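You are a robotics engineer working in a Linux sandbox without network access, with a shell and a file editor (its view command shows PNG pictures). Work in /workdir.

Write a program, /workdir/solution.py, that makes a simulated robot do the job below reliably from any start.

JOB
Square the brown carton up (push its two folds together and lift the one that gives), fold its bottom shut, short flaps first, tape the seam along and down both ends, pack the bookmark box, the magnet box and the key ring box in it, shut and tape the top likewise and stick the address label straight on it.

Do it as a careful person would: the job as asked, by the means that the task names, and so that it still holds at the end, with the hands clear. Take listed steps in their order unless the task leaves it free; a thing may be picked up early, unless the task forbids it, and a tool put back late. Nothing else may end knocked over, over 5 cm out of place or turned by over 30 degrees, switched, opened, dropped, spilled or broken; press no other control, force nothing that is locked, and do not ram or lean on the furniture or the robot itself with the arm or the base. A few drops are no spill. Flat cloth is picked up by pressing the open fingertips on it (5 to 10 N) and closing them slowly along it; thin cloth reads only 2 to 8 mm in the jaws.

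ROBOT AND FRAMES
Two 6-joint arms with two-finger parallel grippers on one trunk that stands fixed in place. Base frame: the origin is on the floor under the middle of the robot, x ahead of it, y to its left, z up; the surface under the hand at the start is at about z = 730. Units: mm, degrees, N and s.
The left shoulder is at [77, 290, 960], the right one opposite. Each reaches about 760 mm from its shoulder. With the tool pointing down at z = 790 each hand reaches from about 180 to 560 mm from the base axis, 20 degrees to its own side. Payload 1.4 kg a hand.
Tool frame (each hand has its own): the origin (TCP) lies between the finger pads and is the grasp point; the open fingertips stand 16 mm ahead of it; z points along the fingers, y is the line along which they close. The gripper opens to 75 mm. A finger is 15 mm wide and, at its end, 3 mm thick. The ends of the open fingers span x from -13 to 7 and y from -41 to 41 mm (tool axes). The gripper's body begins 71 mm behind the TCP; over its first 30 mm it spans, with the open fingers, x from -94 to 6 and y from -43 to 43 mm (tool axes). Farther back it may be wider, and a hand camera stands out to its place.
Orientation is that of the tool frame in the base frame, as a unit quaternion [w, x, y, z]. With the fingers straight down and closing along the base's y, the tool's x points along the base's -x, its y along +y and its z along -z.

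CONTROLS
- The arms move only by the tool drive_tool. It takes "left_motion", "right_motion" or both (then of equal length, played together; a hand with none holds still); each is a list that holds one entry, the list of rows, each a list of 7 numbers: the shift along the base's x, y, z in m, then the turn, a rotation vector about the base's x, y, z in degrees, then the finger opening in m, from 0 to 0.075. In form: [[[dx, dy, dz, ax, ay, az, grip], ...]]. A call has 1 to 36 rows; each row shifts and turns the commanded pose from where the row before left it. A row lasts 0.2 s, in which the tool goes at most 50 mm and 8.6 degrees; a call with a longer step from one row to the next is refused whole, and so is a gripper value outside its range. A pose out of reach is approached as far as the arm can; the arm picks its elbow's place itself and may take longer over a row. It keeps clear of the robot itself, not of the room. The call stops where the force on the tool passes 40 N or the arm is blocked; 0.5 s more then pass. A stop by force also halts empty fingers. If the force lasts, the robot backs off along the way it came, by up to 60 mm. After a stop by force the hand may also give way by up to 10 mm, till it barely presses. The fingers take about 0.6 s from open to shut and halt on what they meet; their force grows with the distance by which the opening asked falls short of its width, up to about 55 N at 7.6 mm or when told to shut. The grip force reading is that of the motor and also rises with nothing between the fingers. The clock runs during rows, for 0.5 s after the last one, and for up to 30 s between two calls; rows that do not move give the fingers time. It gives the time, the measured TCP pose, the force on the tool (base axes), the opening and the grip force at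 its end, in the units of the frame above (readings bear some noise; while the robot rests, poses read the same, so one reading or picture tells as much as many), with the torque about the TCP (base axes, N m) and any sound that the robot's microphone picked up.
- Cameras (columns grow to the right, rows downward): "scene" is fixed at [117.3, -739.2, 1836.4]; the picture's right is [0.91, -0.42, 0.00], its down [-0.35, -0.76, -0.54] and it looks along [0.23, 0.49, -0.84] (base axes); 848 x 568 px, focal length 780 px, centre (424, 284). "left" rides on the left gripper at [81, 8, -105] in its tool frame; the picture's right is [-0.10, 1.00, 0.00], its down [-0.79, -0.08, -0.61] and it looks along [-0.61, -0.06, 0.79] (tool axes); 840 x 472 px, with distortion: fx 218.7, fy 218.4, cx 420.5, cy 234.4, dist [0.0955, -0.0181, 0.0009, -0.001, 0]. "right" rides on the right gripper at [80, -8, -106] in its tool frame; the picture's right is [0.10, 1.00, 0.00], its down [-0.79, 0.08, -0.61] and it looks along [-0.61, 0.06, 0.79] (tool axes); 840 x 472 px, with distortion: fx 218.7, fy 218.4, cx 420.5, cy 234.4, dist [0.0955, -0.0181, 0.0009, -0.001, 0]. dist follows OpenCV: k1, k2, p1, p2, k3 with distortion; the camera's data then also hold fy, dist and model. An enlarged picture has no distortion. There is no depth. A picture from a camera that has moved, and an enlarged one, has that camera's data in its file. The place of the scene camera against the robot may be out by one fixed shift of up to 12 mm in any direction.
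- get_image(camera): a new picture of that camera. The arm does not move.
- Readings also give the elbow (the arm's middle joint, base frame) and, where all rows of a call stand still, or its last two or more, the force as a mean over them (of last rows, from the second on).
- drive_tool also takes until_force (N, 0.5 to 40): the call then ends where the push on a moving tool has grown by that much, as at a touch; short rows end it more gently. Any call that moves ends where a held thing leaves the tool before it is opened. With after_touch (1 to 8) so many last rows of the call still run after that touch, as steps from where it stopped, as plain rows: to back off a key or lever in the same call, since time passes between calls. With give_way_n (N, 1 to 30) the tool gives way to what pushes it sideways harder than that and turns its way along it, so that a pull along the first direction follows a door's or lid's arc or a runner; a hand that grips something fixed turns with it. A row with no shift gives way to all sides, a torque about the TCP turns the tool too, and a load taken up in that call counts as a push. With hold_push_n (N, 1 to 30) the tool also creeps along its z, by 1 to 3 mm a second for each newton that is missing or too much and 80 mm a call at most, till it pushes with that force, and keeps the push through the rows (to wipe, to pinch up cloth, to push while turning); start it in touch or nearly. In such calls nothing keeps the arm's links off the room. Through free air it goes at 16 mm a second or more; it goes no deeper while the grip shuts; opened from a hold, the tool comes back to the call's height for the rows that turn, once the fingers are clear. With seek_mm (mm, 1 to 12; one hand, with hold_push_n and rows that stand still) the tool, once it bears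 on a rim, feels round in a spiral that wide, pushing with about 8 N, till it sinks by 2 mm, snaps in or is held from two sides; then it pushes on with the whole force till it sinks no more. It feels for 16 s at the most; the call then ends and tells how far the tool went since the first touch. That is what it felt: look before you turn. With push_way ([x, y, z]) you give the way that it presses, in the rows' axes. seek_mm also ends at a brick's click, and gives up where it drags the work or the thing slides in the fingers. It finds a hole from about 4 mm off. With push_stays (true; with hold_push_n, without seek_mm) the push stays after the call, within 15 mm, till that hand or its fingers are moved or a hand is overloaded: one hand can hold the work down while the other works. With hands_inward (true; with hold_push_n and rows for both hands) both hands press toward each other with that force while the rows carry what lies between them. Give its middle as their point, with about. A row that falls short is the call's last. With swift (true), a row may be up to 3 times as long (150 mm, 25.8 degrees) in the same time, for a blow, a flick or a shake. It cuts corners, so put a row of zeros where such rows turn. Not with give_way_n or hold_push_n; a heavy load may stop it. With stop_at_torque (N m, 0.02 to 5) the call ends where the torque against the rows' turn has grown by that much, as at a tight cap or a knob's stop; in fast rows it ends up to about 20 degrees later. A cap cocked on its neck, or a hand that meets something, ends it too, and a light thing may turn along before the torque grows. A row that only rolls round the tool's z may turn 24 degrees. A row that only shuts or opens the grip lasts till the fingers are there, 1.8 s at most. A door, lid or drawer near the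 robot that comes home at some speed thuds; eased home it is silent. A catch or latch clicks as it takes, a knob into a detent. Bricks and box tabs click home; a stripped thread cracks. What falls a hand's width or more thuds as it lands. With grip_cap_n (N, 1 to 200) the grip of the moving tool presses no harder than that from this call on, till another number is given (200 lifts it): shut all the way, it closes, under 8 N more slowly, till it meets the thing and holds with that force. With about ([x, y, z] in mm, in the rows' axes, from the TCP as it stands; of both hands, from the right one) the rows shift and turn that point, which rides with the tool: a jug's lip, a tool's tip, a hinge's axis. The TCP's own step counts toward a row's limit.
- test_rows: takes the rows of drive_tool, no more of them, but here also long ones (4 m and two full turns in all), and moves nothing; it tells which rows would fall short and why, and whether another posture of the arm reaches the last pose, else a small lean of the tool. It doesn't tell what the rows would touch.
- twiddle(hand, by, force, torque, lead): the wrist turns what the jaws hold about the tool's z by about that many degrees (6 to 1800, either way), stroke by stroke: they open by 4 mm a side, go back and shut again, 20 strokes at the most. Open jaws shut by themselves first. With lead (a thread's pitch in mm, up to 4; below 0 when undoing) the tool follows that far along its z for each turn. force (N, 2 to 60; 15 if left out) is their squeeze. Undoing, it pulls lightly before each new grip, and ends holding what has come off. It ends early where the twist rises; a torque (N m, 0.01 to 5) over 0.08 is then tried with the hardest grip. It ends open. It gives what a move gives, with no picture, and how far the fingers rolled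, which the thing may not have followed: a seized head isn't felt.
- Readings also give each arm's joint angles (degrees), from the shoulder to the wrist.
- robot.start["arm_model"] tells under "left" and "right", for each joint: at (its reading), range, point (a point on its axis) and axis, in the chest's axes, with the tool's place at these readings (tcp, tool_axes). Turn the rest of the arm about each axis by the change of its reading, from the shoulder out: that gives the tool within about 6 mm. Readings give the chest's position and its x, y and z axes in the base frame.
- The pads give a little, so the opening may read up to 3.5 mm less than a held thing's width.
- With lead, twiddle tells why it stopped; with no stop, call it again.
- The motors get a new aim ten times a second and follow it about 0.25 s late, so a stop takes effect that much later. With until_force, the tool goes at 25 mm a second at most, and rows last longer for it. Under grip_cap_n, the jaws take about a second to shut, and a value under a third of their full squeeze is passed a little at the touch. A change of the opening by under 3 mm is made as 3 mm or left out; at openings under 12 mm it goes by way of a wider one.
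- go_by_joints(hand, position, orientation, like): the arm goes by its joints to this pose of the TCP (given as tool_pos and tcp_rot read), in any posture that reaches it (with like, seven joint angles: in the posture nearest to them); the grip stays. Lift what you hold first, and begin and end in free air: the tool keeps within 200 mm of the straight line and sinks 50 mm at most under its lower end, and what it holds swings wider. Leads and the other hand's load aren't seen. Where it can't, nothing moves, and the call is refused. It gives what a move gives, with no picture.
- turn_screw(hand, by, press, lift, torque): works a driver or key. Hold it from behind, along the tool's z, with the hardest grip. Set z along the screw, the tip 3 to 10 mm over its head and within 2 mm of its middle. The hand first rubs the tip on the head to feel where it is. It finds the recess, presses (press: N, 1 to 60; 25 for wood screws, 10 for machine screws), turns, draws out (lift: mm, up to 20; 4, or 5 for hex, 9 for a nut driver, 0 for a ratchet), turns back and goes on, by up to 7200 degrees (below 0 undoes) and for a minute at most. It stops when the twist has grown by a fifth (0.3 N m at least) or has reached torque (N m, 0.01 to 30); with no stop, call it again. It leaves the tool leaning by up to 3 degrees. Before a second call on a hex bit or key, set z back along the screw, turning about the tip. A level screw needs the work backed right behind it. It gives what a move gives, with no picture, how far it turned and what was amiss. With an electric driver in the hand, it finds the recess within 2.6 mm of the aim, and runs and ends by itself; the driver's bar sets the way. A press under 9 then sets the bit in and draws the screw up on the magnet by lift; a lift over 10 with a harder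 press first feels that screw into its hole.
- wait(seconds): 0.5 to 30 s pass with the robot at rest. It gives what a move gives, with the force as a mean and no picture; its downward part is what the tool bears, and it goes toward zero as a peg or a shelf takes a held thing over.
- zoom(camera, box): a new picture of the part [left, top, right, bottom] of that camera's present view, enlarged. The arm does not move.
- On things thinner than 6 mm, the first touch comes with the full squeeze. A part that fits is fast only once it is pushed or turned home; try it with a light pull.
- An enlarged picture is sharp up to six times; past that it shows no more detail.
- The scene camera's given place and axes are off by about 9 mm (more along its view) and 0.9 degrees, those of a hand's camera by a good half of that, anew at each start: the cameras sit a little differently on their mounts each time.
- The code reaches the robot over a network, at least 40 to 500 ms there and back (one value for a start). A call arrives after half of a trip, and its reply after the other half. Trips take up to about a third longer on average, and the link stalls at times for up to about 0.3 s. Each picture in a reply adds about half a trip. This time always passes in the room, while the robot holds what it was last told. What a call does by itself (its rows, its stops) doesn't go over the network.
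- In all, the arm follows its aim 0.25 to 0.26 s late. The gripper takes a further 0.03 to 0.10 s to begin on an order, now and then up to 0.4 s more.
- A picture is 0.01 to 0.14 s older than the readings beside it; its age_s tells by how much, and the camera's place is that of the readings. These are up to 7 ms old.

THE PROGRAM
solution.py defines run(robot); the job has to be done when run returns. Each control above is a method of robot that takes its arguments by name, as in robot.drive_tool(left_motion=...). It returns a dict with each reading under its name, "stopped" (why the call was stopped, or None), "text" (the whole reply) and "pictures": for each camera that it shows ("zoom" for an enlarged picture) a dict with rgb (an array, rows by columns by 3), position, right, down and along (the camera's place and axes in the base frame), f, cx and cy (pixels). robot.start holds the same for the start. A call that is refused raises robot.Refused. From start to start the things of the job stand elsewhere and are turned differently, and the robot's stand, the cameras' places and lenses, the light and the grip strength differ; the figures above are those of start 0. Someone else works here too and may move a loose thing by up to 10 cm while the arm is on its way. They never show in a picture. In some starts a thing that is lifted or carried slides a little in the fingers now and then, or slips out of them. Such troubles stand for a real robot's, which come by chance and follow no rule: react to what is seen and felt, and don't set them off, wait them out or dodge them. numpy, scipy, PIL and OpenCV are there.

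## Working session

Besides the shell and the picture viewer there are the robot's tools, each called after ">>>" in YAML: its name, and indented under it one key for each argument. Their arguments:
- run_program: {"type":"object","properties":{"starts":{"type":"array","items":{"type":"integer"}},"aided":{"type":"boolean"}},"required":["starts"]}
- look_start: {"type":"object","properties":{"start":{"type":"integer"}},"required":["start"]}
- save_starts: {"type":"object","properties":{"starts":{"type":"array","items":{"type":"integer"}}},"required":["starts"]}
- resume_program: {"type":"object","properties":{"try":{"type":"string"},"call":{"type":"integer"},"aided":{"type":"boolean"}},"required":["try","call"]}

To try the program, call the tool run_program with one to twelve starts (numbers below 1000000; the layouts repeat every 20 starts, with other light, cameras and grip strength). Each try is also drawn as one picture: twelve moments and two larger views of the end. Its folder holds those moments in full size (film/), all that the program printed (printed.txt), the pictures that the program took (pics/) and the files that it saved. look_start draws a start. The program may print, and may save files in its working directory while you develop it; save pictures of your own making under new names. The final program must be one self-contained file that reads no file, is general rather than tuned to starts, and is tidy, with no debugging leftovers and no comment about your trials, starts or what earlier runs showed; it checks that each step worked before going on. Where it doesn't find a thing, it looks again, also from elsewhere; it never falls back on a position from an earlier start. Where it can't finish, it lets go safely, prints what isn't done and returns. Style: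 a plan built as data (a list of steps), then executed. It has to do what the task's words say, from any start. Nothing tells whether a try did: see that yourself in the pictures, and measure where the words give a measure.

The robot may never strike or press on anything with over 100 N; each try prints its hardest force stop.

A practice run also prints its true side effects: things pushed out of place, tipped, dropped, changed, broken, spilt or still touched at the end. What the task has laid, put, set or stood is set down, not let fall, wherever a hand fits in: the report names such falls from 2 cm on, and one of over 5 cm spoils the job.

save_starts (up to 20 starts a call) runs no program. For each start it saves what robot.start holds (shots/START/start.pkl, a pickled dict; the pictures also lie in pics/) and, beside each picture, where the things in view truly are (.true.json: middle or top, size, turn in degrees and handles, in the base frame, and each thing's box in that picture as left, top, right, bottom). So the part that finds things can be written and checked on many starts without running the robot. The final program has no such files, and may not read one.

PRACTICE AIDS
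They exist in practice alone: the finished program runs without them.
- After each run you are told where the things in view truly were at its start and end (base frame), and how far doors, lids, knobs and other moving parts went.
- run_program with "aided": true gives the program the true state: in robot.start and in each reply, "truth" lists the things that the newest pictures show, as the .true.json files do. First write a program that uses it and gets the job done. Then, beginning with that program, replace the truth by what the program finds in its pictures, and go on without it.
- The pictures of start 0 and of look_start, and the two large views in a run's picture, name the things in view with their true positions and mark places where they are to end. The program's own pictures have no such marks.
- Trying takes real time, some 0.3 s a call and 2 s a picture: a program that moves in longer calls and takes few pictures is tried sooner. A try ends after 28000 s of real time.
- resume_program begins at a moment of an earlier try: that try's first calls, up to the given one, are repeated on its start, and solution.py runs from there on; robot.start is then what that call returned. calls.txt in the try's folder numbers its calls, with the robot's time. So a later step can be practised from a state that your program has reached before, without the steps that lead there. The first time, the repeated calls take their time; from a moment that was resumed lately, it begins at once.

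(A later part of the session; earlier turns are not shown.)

```bash
cd /workdir/dev && cat ../fin/j_tape.py
```

```text
# ---------------------------------------------------------------- taping

GUN_UPRIGHT = rz(-90) @ np.array([[0, 1, 0], [0, 0, -1], [-1, 0, 0]])
Stop = namedtuple("Stop", "along height pitch against force", defaults=(None, 0.0))
Stop.__doc__ = "A place of the gun's roller along the seam and over the top, the gun's pitch, and what it bears on."
RIGHT_END, TOP, LEFT_END = (0, 1, 0), (0, 0, -1), (0, -1, 0)
BESIDE = Stop(-200, 30, 5)
SET_ON = [Stop(-165, -30, 5), Stop(-150, -42, 2), Stop(-135, -42, 2)]
UP_THE_END = [Stop(-128, -42, 2, RIGHT_END), *(Stop(-125, height, 2, RIGHT_END, 7) for height in (-42, -26, -10))]
OVER_THE_EDGE = [Stop(-125, height, min(5 + 2 * height, 28), RIGHT_END, 3.5) for height in range(0, 31, 5)]
FIRST_HALF = [Stop(along, 11.5, pitch, TOP, 7) for along, pitch in ((-85, 28), (-55, 21), (-20, 13), (15, 10))]
SECOND_HALF = [Stop(along, 11.5, pitch, TOP, 7) for along, pitch in ((40, 20), (62, 30), (84, 40), (100, 48))]
DOWN_THE_END = [Stop(116, 11.5, 50, TOP, 5), Stop(138, 11.5, 50, TOP, 4), Stop(138, -2, 50), Stop(135, -14, 50),
                *(Stop(125, height, 50, LEFT_END, 5 - 0.09 * height) for height in (-14, -28, -44)), Stop(140, -44, 50, LEFT_END)]
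TEAR_OFF = [Stop(along, -42, pitch) for along, pitch in
            ((160, 45), (175, 35), (190, 25), (200, 20), (210, 15), (220, 10), (230, 10), (240, 10))] + [Stop(240, 40, 10)]


def roller_aim(held, carton, stop):
    """The aim that brings the gun, as it lies in the hand, to a stop."""
    rotation = carton.rotation @ GUN_UPRIGHT @ rz(stop.pitch)
    gun = Gun(carton.at(0, stop.along, 52.7 + stop.height) - rotation @ GUN_ROLLER, rotation)
    return replace(held.aim_for(gun), at=held.at(*GUN_ROLLER), push=stop.force * carton.rotation @ (stop.against or NO_PUSH))


def anchor(carton, along, up=0, out=0):
    """The left fingertips on the far flap, where they keep the carton from sliding, or above it."""
    aim = tip_at(carton.at(56 + 55 * out, along + (30 - along) * out, 55.7 + up), carton.rotation @ leaning(-120, 60))
    return aim if up else aim.pushing(carton.rotation @ (0, 1.5, -18))


def best_anchor(job, held, carton, floor=-math.inf):
    """How far along the carton the left hand leaves room for the right to tape the left end, and the margin."""
    def score(along, low):
        moments = [{LEFT: anchor(carton, along, up), RIGHT: roller_aim(held, carton, DOWN_THE_END[k]), "cargo": {RIGHT: held}}
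                   for up, k in ((0, 1), (0, 3), (70, -1))]
        return job.rig.ease(moments, [CARTON, GUN], max(low, floor))
    return best((-15, 20, 60), score, 18)


def taping_ease(job, carton, floor):
    held = job.things[GUN].seen_from(working_grasp(job.things[GUN]))
    stops = (BESIDE, SET_ON[1], UP_THE_END[-1], SECOND_HALF[-1], *TEAR_OFF[-2:])
    moments = [{RIGHT: roller_aim(held, carton, stop), "cargo": {RIGHT: held}} for stop in stops]
    moments += [{LEFT: aim} for aim in (near_press(carton, 90, 5), anchor(carton, 0, 37, 1))]
    least = carton_ease(job, long_moments(carton), between(job.carton, carton, 2), floor)
    if least > floor:
        least = min(least, job.rig.ease(moments, [CARTON, GUN], floor))
    return min(least, best_anchor(job, held, carton, floor)[1]) if least > floor else least


def taping_place(job):
    spots = nearest_first(both_ways(15, 3) + [-60, -70, -80], both_ways(20, 3) + [-80, -100], both_ways(5, 2) + [-15, -20])
    return choose((job.carton.placed(vec(410 + x, -100 + y, 0), 46 + yaw) for x, y, yaw in spots),
                  partial(taping_ease, job), "tape the carton", enough=16)


def roll(job, stops):
    """Takes the gun through the stops, at each making up for what it is off, except against the carton."""
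    arm = job.rig[RIGHT]
    for stop in stops:
        job.rig.move({RIGHT: roller_aim(arm.cargo, job.carton, stop)}, speed=8, turn=4)
        if norm(arm.here().point - arm.aim.point) > 28:
            raise Trouble("the tape gun has caught on something")
        arm.correct(0.7, job.carton.rotation @ (stop.against or NO_PUSH))


def climb(job):
    """Raises the roller, which bears on the right end, until it rolls over the edge onto the top."""
    arm = job.rig[RIGHT]
    for stop in OVER_THE_EDGE:
        job.rig.move({RIGHT: roller_aim(arm.cargo, job.carton, stop)}, speed=6, turn=3)
        if (arm.here().point - arm.aim.point) @ job.carton.rotation[:, 1] > 14:
            return
    raise Trouble("the tape gun's roller does not get over the edge")


def lay_tape(job):
    """Runs one strip up the right end, along the seam and down the left end, and tears it off."""
    rig, carton = job.rig, job.carton
    steady = partial(anchor, carton, best_anchor(job, rig[RIGHT].cargo, carton)[0])
    job.holding = False
    rig.move({LEFT: rig[LEFT].aim.pushing(carton.rotation @ (0, -2, -15))})
    rig.heard.clear()
    roll(job, SET_ON + UP_THE_END)
    climb(job)
    roll(job, FIRST_HALF)
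    job.carton = replace(carton.folded(**dict.fromkeys(SIDES, 90)), taped=True)
    clear = rig[LEFT].aim.up(30)
    rig.move({LEFT: rig[LEFT].aim.up(0)}, speed=4, loose=True)
    rig.move({LEFT: clear}, {LEFT: clear.moved(carton.rotation @ (70, 20, 15))}, {LEFT: steady(37, 1)}, loose=True)
    roll(job, SECOND_HALF)
    rig.move({LEFT: steady(27)}, {LEFT: steady(3)})
    rig.move({LEFT: steady()}, speed=5)
    roll(job, DOWN_THE_END)
    rig.move({LEFT: steady(70)})
    job.park(LEFT)
    job.sealed = "snap" not in rig.heard
    roll(job, TEAR_OFF)


def view_ends(job):
    """Looks at the carton from both ends of its seam, and gives the two views."""
    carton, views = job.carton, []
    for hand, eye, target in ((LEFT, (-20, 240, 220), (0, 90, 20)), (RIGHT, (-160, -250, 130), (60, -150, 0))):
        job.park(OTHER[hand])
        views.append(job.view_from(hand, carton.at(*eye), carton.at(*target)))
    if not job.accept(CARTON, locate(carton, views, job.screens(CARTON), {"x": 21, "y": 21, "yaw": 12}, ["shear"])):
        job.find(CARTON, RIGHT, afresh=True)
        if displacement(carton, job.carton) > 30:
            raise Moved("the carton has moved")
    return views


def hold_flaps(job):
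    """Brings the left hand back onto the long flaps, whether a faulty strip keeps them down or not."""
    view_ends(job)
    if not job.carton.taped:
        return fold_longs(job)
    job.park(RIGHT)
    job.rig.travel({LEFT: near_press(job.carton, 90, 80)})
    job.rig.move({LEFT: near_press(job.carton, 90, 20)})
    job.rig.settle(LEFT)
    job.rig.move({LEFT: near_press(job.carton, 90, 4)}, {LEFT: near_press(job.carton, 90, 4, 12)}, speed=4)
    job.holding = True


def tape(job):
    rig = job.rig
    if not job.sealed:
        if not job.holding:
            hold_flaps(job)
        ready_gun(job)
        pick_gun(job, working_grasp)
        rig.move({RIGHT: rig[RIGHT].aim.up(90)}, speed=15)
        rig.travel({RIGHT: roller_aim(rig[RIGHT].cargo, job.carton, BESIDE)}, speed=30)
        rig.settle(RIGHT)
        job.sight_load(RIGHT, HANDS)
        lay_tape(job)
        put_back(job, RIGHT)


def bare(carton, views, face, spots):
    """How many of the spots on a face are seen to look no different from the card on either side of them."""
    points = np.array([[carton.at(*spot) + across * carton.rotation[:, 0] for spot in spots] for across in (7, -7, 45, -45)])
    contrast = np.full(len(spots), -np.inf)
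    for view in views:
        colours, valid = view.sample(view.colours(), points)
        valid = valid.all(0) & (unit(view.centre - points[0]) @ carton.rotation @ face < -0.2)
        difference = np.linalg.norm((colours[:2] - colours[2:].mean(0)) * (0.25, 1, 0.4), axis=-1).min(0)
        contrast[valid] = np.maximum(contrast, difference)[valid]
    return int((np.isfinite(contrast) & (contrast < 0.04)).sum())


def check_tape(job):
    """Looks at the strip. Where part of it is missing, the seam is taped again."""
    tape(job)
    views = view_ends(job)
    faces = {"top": (TOP, [(0, along, 52.7) for along in range(-96, 97, 6)]),
             **{f"{hand} end": (face, [(0, 113.4 * SIDE[hand], height) for height in range(40, 15, -4)])
                for hand, face in ((LEFT, LEFT_END), (RIGHT, RIGHT_END))}}
    missing = [name for name, face in faces.items() if bare(job.carton, views, *face) > 1]
    if missing or not job.carton.taped:
        job.sealed = False
        raise Trouble(f"tape is missing on the {' and the '.join(missing or ['flaps'])}")
```

```bash
cd /workdir/dev && grep -h -A1 "take_label:[0-9]*/g" ../runs/09[78]_start*/log.txt | cut -c1-160 | grep -v "^--"; python3 - <<'E'
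import sys; sys.path.insert(0,'/workdir/dev')
from off import *
vs=shots('098_start29',[130,132,134,135])
save(tile([v.rgb for v in vs],2))
for v in vs: builtins.print(v.number,v.call,v.truth.get('address label'))
E
```

```text
#694 take_label:3051/g L[647,139,808] F[-2,1,3] g1 
#695 take_label:3054/m L[531,190,873] F[1,0,0] g0 
#681 take_label:3051/g L[636,15,815] F[-3,1,3] g0 
#682 take_label:3054/m L[523,-41,874] F[1,0,-1] g0 
#708 take_label:3051/g L[393,99,813] F[0,-1,4] g0 
#709 take_label:3054/m L[266,90,874] F[1,1,0] g0 
#720 take_label:3051/g L[658,118,811] F[-1,1,2] g0 
#721 take_label:3054/m L[531,129,874] F[0,0,-1] g0 
#684 take_label:3051/g L[528,113,813] F[-2,0,4] g0 
#685 take_label:3054/m L[400,113,873] F[1,0,-2] g0 
#665 take_label:3051/g L[653,150,815] F[-2,0,4] g0 
#666 take_label:3054/m L[534,100,873] F[1,0,-1] g0 
#868 take_label:3100/g L[504,70,812] F[-1,0,2] g0 
#869 take_label:3103/m L[376,64,875] F[0,0,-1] g0 
#766 take_label:3100/g L[514,49,814] F[-2,0,3] g0 
#767 take_label:3103/m L[390,22,877] F[1,-1,-1] g0 
#741 take_label:3100/g L[486,64,812] F[-2,2,4] g0 
#742 take_label:3103/m L[358,76,874] F[1,0,-2] g0 
#752 take_label:3100/g L[609,194,812] F[0,0,1] g0 
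#753 take_label:3103/m L[493,245,876] F[0,-1,-1] g0 
#780 take_label:3100/g L[525,48,802] F[-2,0,0] g5 
#781 take_label:3103/m L[418,129,843] F[6,-3,-14] g4 d[8,-6,33] 
#678 take_label:3100/g L[668,29,814] F[-2,1,4] g0 
#679 take_label:3103/m L[557,95,873] F[1,0,-1] g0 
#716 take_label:3100/g L[585,14,813] F[-2,2,3] g0 
#717 take_label:3103/m L[459,16,875] F[1,-1,-2] g0 
130 764 {'name': 'address label', 'centre': [569.0, 29.0, 805.0], 'size': [76.0, 114.0, 0.0], 'yaw': -124.0, 'tilt': 1, 'foot_top_z': [805.0, 806.0]}
132 774 {'name': 'address label', 'centre': [569.0, 29.0, 805.0], 'size': [76.0, 114.0, 0.0], 'yaw': -124.0, 'tilt': 1, 'foot_top_z': [805.0, 806.0]}
134 787 {'name': 'address label', 'centre': [458.0, -96.0, 904.0], 'size': [76.0, 114.0, 0.0], 'yaw': -111.0, 'tilt': 38, 'foot_top_z': [865.0, 943.0]}
135 808 {'name': 'address label', 'centre': [173.0, 525.0, 967.0], 'size': [76.0, 114.0, 0.0], 'yaw': -131.0, 'tilt': 90, 'foot_top_z': [903.0, 1031.0]}
```

View /workdir/w/a.png

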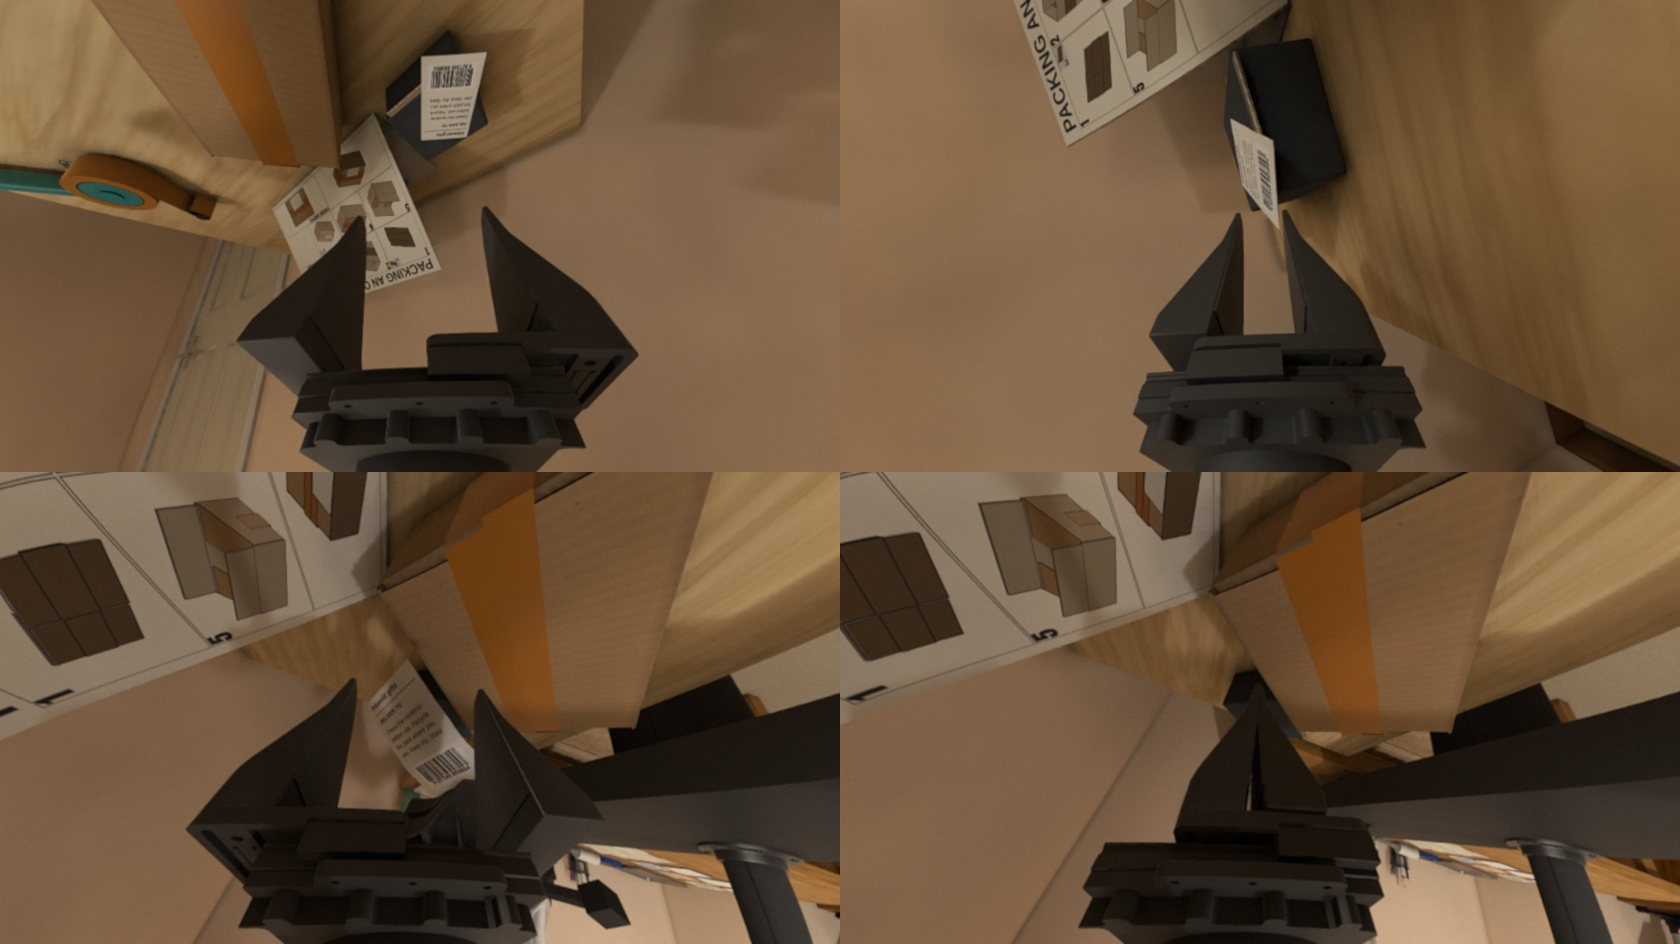

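```bash
cd /workdir/dev && python3 - <<'E'
import sys; sys.path.insert(0,'/workdir/dev')
from off import *
vs=shots('098_start29',[75,76,77,78])
save(tile([v.rgb for v in vs],2))
for v in vs: builtins.print(v.number,v.call,v.truth.get('address label')['centre'],[ (k,t['centre'],t.get('now')) for k,t in v.truth.items() if 'wall' in k or k in('right top flap',)])
E
grep -n "def carton_ease" -A16 ../fin/h_open.py; grep -n "def space" -A14 ../fin/f_job.py
```

```text
75 416 [558.0, 3.0, 805.0] [('left wall', [313.0, -85.0, 861.0], 88.3), ('back wall', [451.0, -111.0, 861.0], 91.7), ('right wall', [468.0, -247.0, 861.0], 88.3), ('right top flap', [468.0, -247.0, 774.0], 0.3)]
76 417 [558.0, 3.0, 805.0] [('left wall', [313.0, -85.0, 861.0], 88.3), ('back wall', [451.0, -111.0, 861.0], 91.7), ('right wall', [468.0, -247.0, 861.0], 88.3), ('right top flap', [468.0, -247.0, 774.0], 0.3)]
77 424 [569.0, 29.0, 805.0] [('left wall', [233.0, -35.0, 861.0], 88.3), ('back wall', [346.0, 48.0, 861.0], 91.7), ('right wall', [457.0, -33.0, 861.0], 88.3), ('right top flap', [457.0, -33.0, 774.0], 0.3)]
78 425 [569.0, 29.0, 805.0] [('left wall', [233.0, -35.0, 861.0], 88.3), ('back wall', [346.0, 48.0, 861.0], 91.7), ('right wall', [457.0, -33.0, 861.0], 88.3), ('right top flap', [457.0, -33.0, 774.0], 0.3)]
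12:def carton_ease(job, moments, places, floor):
13-    """The margin of some work on the carton, which meanwhile takes up these places."""
14-    least = job.rig.ease(moments, [CARTON], floor)
15-    for place in places:
16-        if least > floor:
17-            least = min(least, job.space(place, CARTON, overhang=25))
18-    return least
19-
20-
21-def between(a, b, count):
22-    """Places on the way from one place of a thing to another, which is the last."""
23-    return [b.placed(a.centre + (b.centre - a.centre) * share, a.yaw + wrap(b.yaw - a.yaw) * share)
24-            for share in np.arange(1, count + 1) / count]
25-
26-
27-def swung(shear):
28-    """How far the lying carton's right fold has come from where it lay flat."""
66:    def space(self, thing, *without, overhang=15):
67-        """How far a thing would be from all others, and from hanging too far over the table's edge."""
68-        foot = thing.outline[thing.outline[:, 2] < thing.outline[:, 2].min() + 12]
69-        return min(gaps(thing.outline, self.rig.solids("table", *without)).min(),
70-                   overhang + 20 - self.things["table"].overhang(foot))
71-
72-    def park(self, *hands):
73-        away = {hand: PARK[hand] for hand in hands if norm(self.rig[hand].aim.tcp - PARK[hand].tcp) > 20}
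74-        self.rig.travel(away)
75-
76-    def take(self, hand, name, aim, gap):
77-        """Notes that the hand has shut on a thing, which lies in it as if the hand were at the aim."""
78-        self.loads[hand] = Load(name, self.things.pop(name), gap)
79-        self.rig[hand].cargo = self.loads[hand].origin.seen_from(aim)
80-
```

View /workdir/w/a.png

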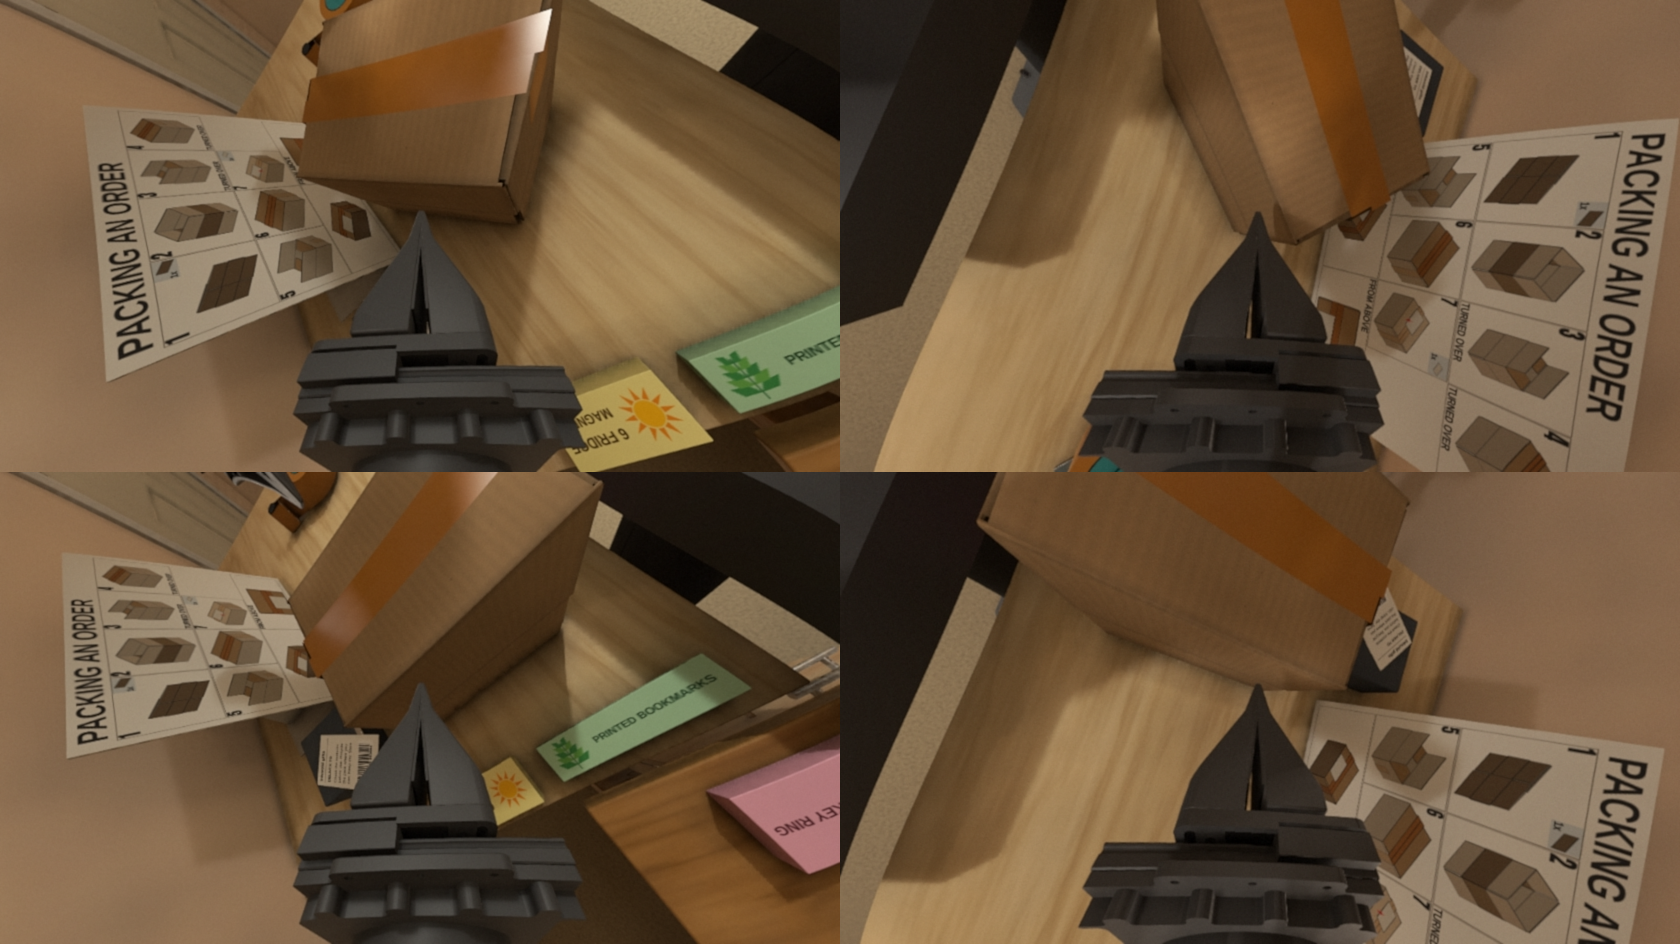

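```bash
cd /workdir/dev && W=220 ./T 098_start31 8 | head -60; cat ../fin/g_clear.py
```

```text
== 8 tape the bottom
  see tape p61 m0.73/1170 [428,-620,759] y37 err[-5,-7,0] 1.2 REJECTED
  see tape p61 m0.82/1143 [427,-619,759] y35 err[-6,-6,0] -0.7 
  see tape p62 m0.86/1053 [426,-622,759] y36 err[-7,-9,0] -0.1 
#267 pick_gun/m R[414,-653,792] F[0,-1,0] g60 
#269 pick_gun/m R[411,-654,743] F[-1,1,1] g60 
#272 pick_gun/g R[411,-653,744] F[1,-1,0] g22 
#273 tape/m R[413,-654,835] F[0,1,-7] g22 
#274 tape/t R[597,-302,1082] F[0,0,0] g0 c[424,-99,861] w88 b:90,90,86,87 t:0,0,-1,2 >> heard: thud  31: the held thing left the tool
PRINT Trying to tape the bottom:  31: the held thing left the tool.
#275 free_hands:3219 
#276 back_off/m R[561,-329,1152] F[-1,0,0] g25 c[424,-100,861] w88 b:90,90,86,86
  see tape p63 m0.29/1116 [600,-312,759] y-160 err[166,303,-90] -15.5 REJECTED
  see tape p63 m0.84/1035 [740,-330,759] y98 err[306,285,-90] -28.1 
  see tape p64 m0.77/1170 [741,-326,759] y98 err[307,289,-90] -28.0 
PRINT Trying to tape the bottom: there is no room to move the tape gun.
#282 free_hands:3219 
#283 back_off/m R[570,-318,1035] F[2,0,0] g75 
  see tape p65 m0.79/1170 [742,-322,759] y98 err[308,293,-90] -27.6 
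PRINT Trying to tape the bottom: there is no room to move the tape gun.
#287 free_hands:3219 
#288 back_off/m R[575,-311,1039] F[1,0,-1] g75 
  see tape p66 m0.80/1170 [741,-322,759] y98 err[307,293,-90] -27.6 
PRINT Trying to tape the bottom: there is no room to move the tape gun.
== 8 FAILED call 291 cpu 5


# ---------------------------------------------------------------- picking things up and making room

WORK_EDGE = 85  # the carton is worked on to the right of this y
GUN_EDGE = -520  # the tape gun waits to the right of this y
GRASP_HEIGHT = 22
LEAN_LIFT = 0.6  # mm per degree, which keeps the lower finger off the table
Grasp = namedtuple("Grasp", "tilt offset flip lean rise", defaults=(0,))
Grasp.__doc__ = """How a box is taken across its width: the tool's tilt and place along it, its heading, its
lean across it, and how much higher than usual it stays."""
BOX_GRASPS = [Grasp(*values, lean) for lean in (0, 12, -12) for values in nearest_first(both_ways(10, 4), (0, 15, -15), (0, 180))]


def box_aim(box, grasp):
    """The open hand round a box."""
    height = box.floor + GRASP_HEIGHT - 0.1 * abs(grasp.tilt) + LEAN_LIFT * abs(grasp.lean) + grasp.rise
    rotation = box.rotation @ rx(grasp.lean) @ leaning(grasp.flip, grasp.tilt)
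    return Aim(at_height(box.at(grasp.offset, 0, 0), height), rotation, min(75.0, box.size[1] + 18 + 0.5 * abs(grasp.lean)))


def grasp_ease(job, hand, name, box, grasp, floor):
    aim = box_aim(box, grasp)
    least = job.rig.ease([{hand: aim}, {hand: aim.up(60)}], [name], floor)
    if box.floor < TABLE_Z + 15:
        tips = np.array([aim.point + aim.rotation @ (x, y * (aim.grip / 2 + 3), 0) for x in (-15, 3) for y in (1, -1)])
        least = min(least, gaps(tips, stacked([job.things["table"].desk()])).min())
    return least


def pick_box(job, hand, name, grasp):
    rig = job.rig
    job.approach(name, {hand: box_aim(job.things[name], grasp).up(60).gripping(75.0)})
    box = job.things[name]
    aim = box_aim(box, grasp)
    rig.move({hand: aim.up(38)})
    rig.settle(hand)
    if rig.move({hand: aim}, speed=5, touch=7):
        rig.move({hand: aim.up(60)})
        job.find(name, hand)
        raise Trouble(f"the fingers met something beside the {name}")
    rig.settle(hand)
    rig.grip([hand], 0.0, 14)
    if not -7 < rig[hand].gap() - box.size[1] < 3 + 0.5 * abs(grasp.lean):
        rig.grip([hand], aim.grip)
        rig.move({hand: aim.up(60)})
        raise Trouble(f"the {name} is not between the fingers")
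    job.take(hand, name, box_aim(box, grasp._replace(lean=0)).up(LEAN_LIFT * abs(grasp.lean)), box.size[1] - 2)
    lift_off(job, hand)


def lift_off(job, hand):
    """Raises the hand's load, drawing it away from anything that overhangs it."""
    arm = job.rig[hand]
    ways = ([arm.aim.up(18), arm.aim.moved((x, y, 30)), arm.aim.moved((x, y, 55))] for x, y in nearest_first((0, -12, -24), both_ways(12, 2)))
    way = best(ways, lambda aims, floor: job.rig.ease([{hand: aim, "cargo": {hand: arm.cargo}} for aim in aims[1:]], (), floor), 12)[0]
    job.rig.move(*({hand: aim} for aim in way), speed=12)


def set_down(job, hand, target):
    """Lowers what the hand holds onto the target's place and lets go of it."""
    rig, arm = job.rig, job.rig[hand]
    aim = arm.cargo.aim_for(target)
    rig.move({hand: aim.up(14)}, speed=12)
    arm.correct(0.85, UP)
    rig.move({hand: aim.up(6)}, speed=4)
    rig.move({hand: aim}, speed=3, grip_cap_n=14)
    opening = min(75.0, job.loads[hand].gap + (38 if isinstance(target, Gun) else 20))
    job.leave(hand, target)
    rig.grip([hand], opening)
    rig.move({hand: arm.aim.up(75)}, loose=True)


def put_back(job, hand):
    """Sets the hand's load down where it was taken from."""
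    origin = job.loads[hand].origin
    job.rig.travel({hand: job.rig[hand].cargo.aim_for(origin).up(60)}, speed=30)
    set_down(job, hand, origin)


def move_box(job, hand, name, target, grasp):
    rig = job.rig
    job.park(OTHER[hand])
    pick_box(job, hand, name, grasp)
    there = box_aim(target, grasp._replace(lean=0))
    rig.travel({hand: there.up(55).gripping(0.0)}, speed=30)
    set_down(job, hand, target)
    rig.grip([hand], 75.0)
    if not job.glance(name, [hand]):
        job.find(name, hand)


def box_grasps(job, hand, name, box, least=2):
    """The grasps by which a hand can take a box, each with its margin."""
    grasps = ((grasp, grasp_ease(job, hand, name, box, grasp, least)) for grasp in BOX_GRASPS)
    return ((grasp, margin) for grasp, margin in grasps if margin > least)


def best_move(job, hand, name, targets, enough=12):
    """The first of the targets that a box can be moved to with ease: the target and grasp, and the margin."""
    grasps = list(itertools.islice(box_grasps(job, hand, name, job.things[name]), 30))

    def score(option, floor):
        target, (grasp, margin) = option
        return margin if margin <= floor else min(margin, grasp_ease(job, hand, name, target, grasp._replace(lean=0), floor))

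    option, margin = best(itertools.product(targets, grasps), score, min(enough, max([0] + [m for _, m in grasps])))
    return option and (option[0], option[1][0]), margin


def box_places(job, name):
    """Free places for a box left of the work, the most out of the way first."""
    box, table = job.things[name], job.things["table"]
    solids, places = job.rig.solids("table", name), []
    for x, y, yaw in itertools.product(range(30, 400, 15), range(-220, 170, 12), (0, 90, 30, -30)):
        place = box.laid(table, table.at(x, y, 0), yaw)
        local = (place.outline - table.centre) @ table.rotation
        if place.floor > TABLE_Z + 15:
            safe = local[:, 0].max() < 205 and x < 165 and local[:, 1].min() > 5 and y > 45
        else:
            safe = table.overhang(place.outline) < 12 and gaps(place.outline, stacked([table.desk()])).min() > 12
        jaws = np.array([place.at(k, side * (box.size[1] / 2 + 14), 0) for k in (-15, 15) for side in (1, -1)])
        if (safe and place.outline[:, 1].min() > WORK_EDGE + 15 and place.centre[0] > 215
                and gaps(place.outline, solids).min() > 19 and gaps(jaws, solids).min() > 10):
            places.append((max(-y, y / 2 + 60) + 0.15 * x + 0.2 * abs(yaw), place))
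    places = [place for _, place in sorted(places, key=lambda entry: entry[0])][:120]
    return [place.placed(place.centre, place.yaw + flip) for place in places for flip in (0, 180)]


def staging(job, names):
    """Moves that get these boxes out of the way one after the other, or None."""
    before, moves = dict(job.things), []
    for name in names:
        move, margin = best_move(job, LEFT, name, box_places(job, name))
        if margin < 2:
            break
        moves.append((name, *move))
        job.things[name] = move[0]
    job.things.update(before)
    return moves if len(moves) == len(names) else None


def clearing(job, names):
    """The fewest moves that get these boxes out of the way."""
    for order in (order for count in range(4) for order in itertools.permutations(BOXES, count)):
        moves = staging(job, order) if set(names) <= set(order) else None
        if moves is not None:
            return moves
    raise Trouble("there is no room to set the boxes aside")


def pass_on(job, hand, name, handy):
    """Has a hand lay a box at a place that is handy for the other hand."""
    spots = nearest_first(both_ways(25, 5), both_ways(20, 3), (0, 25, 50))
    places = (job.things[name].laid(job.things["table"], vec(350 + x, y, 0), yaw * SIDE[hand]) for x, y, yaw in spots)
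    places = list(itertools.islice((place for place in places if job.space(place, name) > 22 and handy(place)), 12))
    move, margin = best_move(job, hand, name, [place.placed(place.centre, place.yaw + flip) for place in places for flip in (0, 180)])
    if margin < 2:
        raise Trouble(f"the {name} can't be taken where it lies")
    move_box(job, hand, name, *move)


def clear_boxes(job):
    """Has the left hand set aside the boxes that lie in the carton's way. The right hand passes it those that it can't take."""
    for _ in range(3):
        in_the_way = [name for name in BOXES if job.things[name].outline[:, 1].min() < WORK_EDGE]
        near = [name for name in in_the_way if any(box_grasps(job, LEFT, name, job.things[name]))]
        for name, target, grasp in clearing(job, near):
            move_box(job, LEFT, name, target, grasp)
        for name in sorted(set(in_the_way) - set(near)):
            pass_on(job, RIGHT, name, lambda place: any(box_grasps(job, LEFT, name, place, 12)))


# -- the tape gun

def gun_aim(gun, along, tool):
    return Aim(gun.at(along, -17, 0), gun.rotation @ tool, 60.0)


def carrying_grasp(gun, along=-60, tilt=10):
    return gun_aim(gun, along, leaning(0, tilt))


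def working_grasp(gun, tilt=18):
    return gun_aim(gun, -38, leaning(0, tilt, 180))


def gun_moments(aim):
    return [{RIGHT: aim}, {RIGHT: aim.up(90)}]


def pick_gun(job, grasp):
    rig = job.rig
    job.approach(GUN, {RIGHT: grasp(job.things[GUN]).up(90).gripping(75.0)})
    aim = grasp(job.things[GUN])
    rig.move({RIGHT: aim.up(45)})
    rig.settle(RIGHT)
    if rig.move({RIGHT: aim}, speed=5, touch=7):
        rig.move({RIGHT: aim.up(90)})
        raise Trouble("the fingers met something beside the tape gun's handle")
    rig.settle(RIGHT)
    rig.grip([RIGHT], 0.0)
    if not 17 < rig[RIGHT].gap() < 26:
        rig.grip([RIGHT], aim.grip)
        rig.move({RIGHT: aim.up(90)})
        raise Trouble("the tape gun's handle is not between the fingers")
    job.take(RIGHT, GUN, rig[RIGHT].here(), rig[RIGHT].gap())


def shift_gun(job, target):
    """Carries the gun, just off the table, to another place."""
    rig, gun = job.rig, job.things[GUN]
    grasp = choose(itertools.product((-60, -85, -110), (0, 10, 20, 30, 38, -10)), lambda grasp, floor: rig.ease(
        [moment for place in (gun, target) for moment in gun_moments(carrying_grasp(place, *grasp))], [GUN], floor),
        "move the tape gun", enough=12)
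    pick_gun(job, lambda place: carrying_grasp(place, *grasp))
    cargo, lifted = rig[RIGHT].cargo, rig[RIGHT].aim.up(18)
    job.gun_home = job.gun_home or job.loads[RIGHT].origin
    rig.move({RIGHT: lifted}, {RIGHT: cargo.aim_for(target).up(18)}, speed=10, turn=4)
    set_down(job, RIGHT, target)
    job.find(GUN, RIGHT)
    if displacement(job.things[GUN], target) > 25:
        raise Trouble("the tape gun is not where it was to be set down")


def ready_gun(job):
    """Lays the gun out of the carton's way, turned so that it can be taken for taping, unless it lies so."""
    job.find(GUN, RIGHT)
    gun = job.things[GUN]

    def score(place, floor):
        moments = gun_moments(carrying_grasp(place)) + gun_moments(working_grasp(place))
        return min(job.rig.ease(moments, [GUN], floor), job.space(place, GUN, overhang=70),
                   GUN_EDGE + 25 - place.outline[:, 1].max())

    if job.gun_home is None or score(gun, 0) <= 0:
        spots = itertools.product(range(280, 480, 20), range(-700, -520, 20), (35, 45, 55))
        places = sorted((gun.placed(vec(x, y, 0), yaw) for x, y, yaw in spots), key=lambda place: displacement(gun, place))
        shift_gun(job, choose(places, score, "lay the tape gun ready"))


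def return_gun(job):
    job.find(GUN, RIGHT)
    shift_gun(job, job.things[GUN].placed(job.gun_home.centre, job.gun_home.yaw))
```

View /workdir/runs/098_start31/film.png

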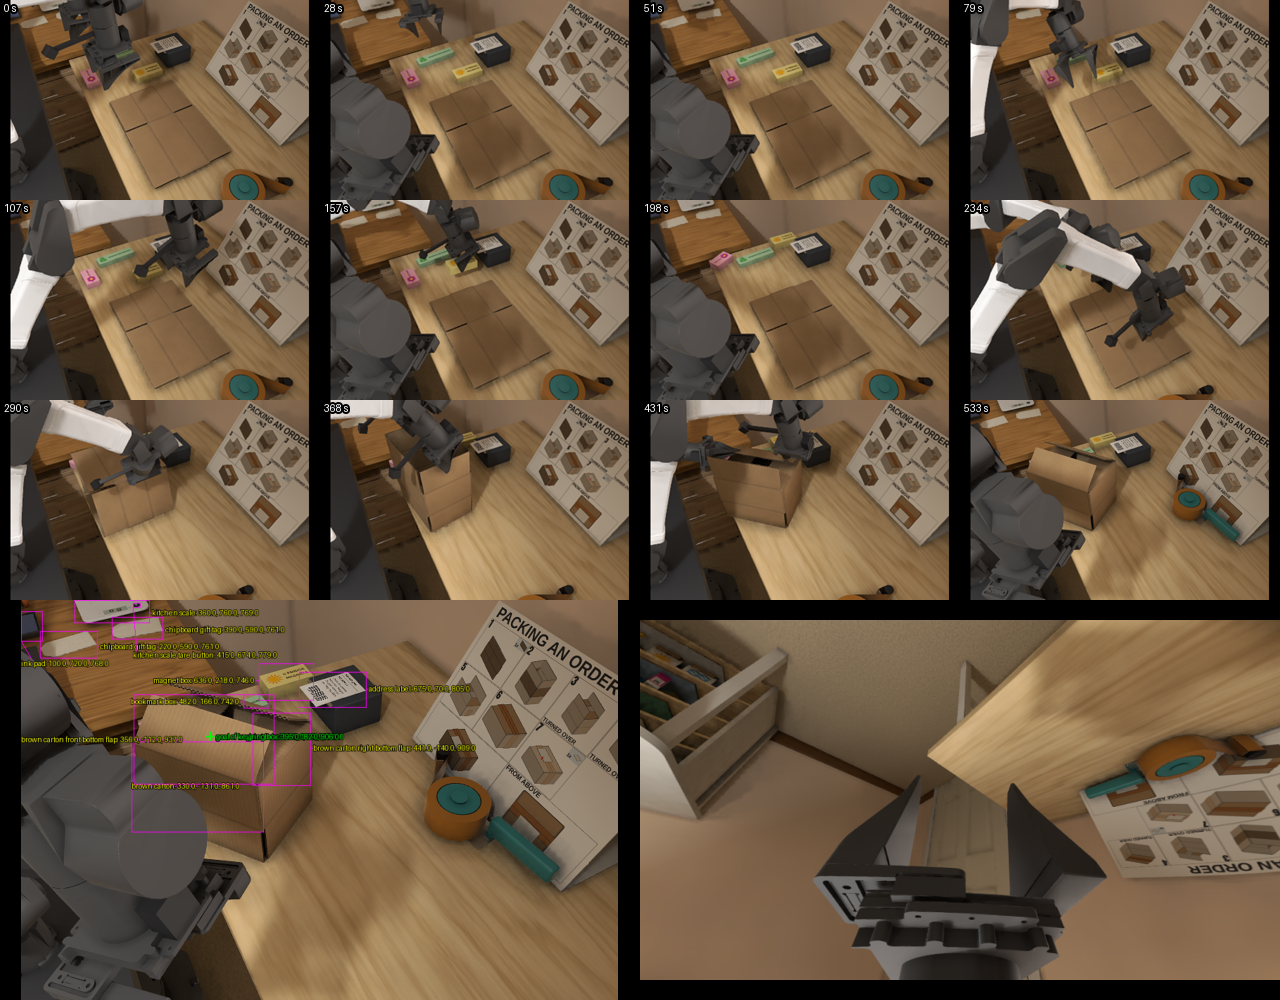

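```bash
cd /workdir/dev && sed -n '/^class Thing/,/^class Table/p' ../fin/d_things.py; sed -n '/^class Gun/,/^class Carton/p' ../fin/d_things.py; sed -n '/^def find_box/,/^def find_feeder/p' ../fin/e_find.py; sed -n '/^def spot/,/^def find_/p' ../fin/e_find.py; sed -n '/^def locate/,/^def /p' ../fin/e_find.py
```

```text
class Thing:
    """Something with a pose, edges to be seen and blocks to be kept clear of."""
    centre: np.ndarray
    rotation: np.ndarray
    spacing, weight, balance = 12, 0.0, (0, 0, 0)

    @property
    def yaw(self):
        return wrap(heading(self.rotation[:, 1]) - 90)

    def at(self, x, y, z):
        return self.centre + self.rotation @ (x, y, z)

    def placed(self, spot, yaw):
        return replace(self, centre=at_height(spot, self.centre[2]), rotation=rz(yaw - self.yaw) @ self.rotation)

    def seen_from(self, aim):
        """The thing in the frame of a tool."""
        return replace(self, centre=(self.centre - aim.tcp) @ aim.rotation, rotation=aim.rotation.T @ self.rotation)

    def carried(self, aim):
        """A thing given in the frame of a tool, in the base frame."""
        return replace(self, centre=aim.tcp + aim.rotation @ self.centre, rotation=aim.rotation @ self.rotation)

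    def aim_for(self, target, grip=0.0):
        """For a thing given in the frame of a tool: the aim that brings it to the target's pose."""
        rotation = target.rotation @ self.rotation.T
        return Aim(target.centre - rotation @ self.centre, rotation, grip)

    @cached_property
    def outline(self):
        """Points along all of its edges."""
        points = [np.linspace(a, b, 2 + int(norm(b - a) / 30)) for a, b in self.edges()]
        return np.vstack(points) @ self.rotation.T + self.centre

    @cached_property
    def bulk(self):
        return np.column_stack([self.outline, np.full(len(self.outline), 3)])

    def varied(self, name, amount):
            return replace(self, centre=self.centre + amount * np.eye(3)["xyz".index(name)])
        if name == "yaw":
            return replace(self, rotation=rz(amount) @ self.rotation)
        return replace(self, rotation=self.rotation @ {"roll": rx, "pitch": ry, "turn": rz}[name](amount))

    def parts(self):
        return []

    def blocks(self):
        return [Block(self.at(*part.centre), self.rotation @ part.rotation, part.half) for part in self.parts()]

    def screens(self):
        """The blocks that hide what lies behind them."""
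        return self.blocks()

    def edges(self):
        return []

    def sharp(self):
        """Which of the edges can be seen as such."""
        return np.ones(len(self.edges()), bool)


@dataclass(frozen=True)
class Unknown(Thing):
    """The space in which anything may stand before the robot has looked."""

    def parts(self):
        return [spanning((100, -900, 600), (1000, 330, 815)), spanning((-400, 330, 600), (1000, 1200, 880)),
                block(vec(490, -220, TABLE_Z) + ry(30) @ (60, 0, 150), ry(30), (60, 330, 160))]


@dataclass(frozen=True)
class Table(Thing):
class Gun(Thing):
    """The tape gun as it lies on its side, with x toward its nose."""
    spacing, weight, balance = 9, 4.6, (20, -10, 0)

    @cached_property
    def bulk(self):
        return np.column_stack([GUN_BALLS[:, :3] @ self.rotation.T + self.centre, GUN_BALLS[:, 3]])

    def parts(self):
        roll = [block(GUN_HUB, rz(turn), (52, 22, 29)) for turn in (0, 45, 90, 135)]
        return roll + [block((-88.5, -17, 0), np.eye(3), (64.5, 11, 19)), block((118, -36, 0), rz(-35), (44, 16, 29))]

    def screens(self):
        return self.blocks()[4:5]

    def edges(self):
        return (circle(*GUN_HUB[:2], 37, 25) + circle(*GUN_HUB[:2], 53, 24)
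                + cuboid(-88.5, -17, 64, 10, -17, 17) + circle(*GUN_ROLLER[:2], 11.5, 25, 6))


LABEL_HALF = (57, 38)
GUN_HUB, GUN_ROLLER = vec(41, 9.5, 0), vec(142, -51, 0)
GUN_BALLS = np.array([[*(GUN_HUB + 27 * rz(turn)[:, 0] + z * UP), 28] for turn in range(0, 360, 60) for z in (-6, 6)]
                     + [[x, y, z, 15] for x, y in ((142, -51), (125, -32), (105, -20)) for z in (-15, 15)]
                     + [[x, -17, 0, 18] for x in range(-135, -10, 25)])

FLAP = 80
FLAT_SHEAR = 3.0
SIDES = ("far", "left", "near", "right")


@dataclass(frozen=True)
class Carton(Thing):
def find_box(name, views, tints, others, near=None, floor=TABLE_Z):
    size, hue = BOXES[name]
    shapes = [(rectangle(0, 0, size[0] / 2 + 12, size[1] / 2 + 12, 0), -0.5), (rectangle(0, 0, size[0] / 2, size[1] / 2, 0), 1)]
    cover, place, yaw = spot(views, tints, floor + 0.7 * size[2], coloured(hue), shapes, range(-90, 90, 15), near)
    box = Box(at_height(place, floor + size[2] / 2), rz(yaw), size)
    return locate(box, views, others, {"x": 21, "y": 21, "yaw": 90}) if cover > 0.2 else Fit(box, 0, 0)


def find_gun(views, tints, others, near=None):
    shapes = [(circle(*GUN_HUB[:2], 50, 0), -1), (circle(*GUN_HUB[:2], 36, 0), 1), (rectangle(-88, -17, 64, 13, 0), 1)]
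    cover, place, yaw = spot(views, tints, TABLE_Z + 50, coloured(TEAL), shapes, range(-180, 180, 5), near)
    gun = Gun(at_height(place, TABLE_Z + 29), rz(yaw))
    return locate(gun, views, others, {"x": 14, "y": 14, "yaw": 12}) if cover > 0.2 else Fit(gun, 0, 0)


def find_feeder(views, tints, others, near=None):
def spot(views, tints, z, likeness, shapes, yaws, near=None, step=3):
    """Where shapes (outline and weight, the later ones on top) best cover a colour, seen from above."""
    sheet = from_above(z, step, left=560)
    total = count = 0
    for view, colours, valid in colours_from_above(views, sheet):
        total, count = total + likeness(colours - tints[view.hand]) * valid, count + valid
    image, points = (total / np.maximum(count, 1)).astype("f4"), sheet_points(sheet)
    allowed = True if near is None else np.linalg.norm(points[..., :2] - near[:2], axis=-1) < 170
    radius = int(max(np.linalg.norm(np.array(outline)[:, 0, :2], axis=1).max() for outline, _ in shapes) / step) + 2

    def answer(yaw):
        kernel = np.zeros((2 * radius + 1,) * 2, "f4")
        for outline, weight in shapes:
            corners = radius - (np.array(outline)[:, 0] @ rz(yaw).T)[:, 1::-1] / step
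            cv2.fillPoly(kernel, [np.round(corners * 8).astype("i4")], weight, shift=3)
        cover = cv2.filter2D(image, -1, kernel / kernel[kernel > 0].sum(), borderType=cv2.BORDER_CONSTANT) * allowed
        return float(cover.max()), points.reshape(-1, 3)[cover.argmax()], yaw

    return max(map(answer, yaws), key=lambda result: result[0])


BOXES = {"bookmark box": ((160, 42, 24), vec(-0.34, -0.05)),
         "magnet box": ((110, 55, 32), vec(-0.06, 0.17)),
         "key ring box": ((85, 52, 28), vec(0.18, -0.37))}
TEAL = vec(-0.8, -0.25)
NEARBY = {"x": 7, "y": 7, "yaw": 6}


def find_box(name, views, tints, others, near=None, floor=TABLE_Z):
def locate(thing, views, others, spans, free=()):
    """The best fit of a thing within the spans; the values named in free are only refined."""
    names = list(dict.fromkeys([*spans, *free]))
    fits = [refine(rough, views, others, names) for rough in rough_fits(thing, views, others, spans)]
    return max(fits, key=worth)


def colours_from_above(views, sheet):
```

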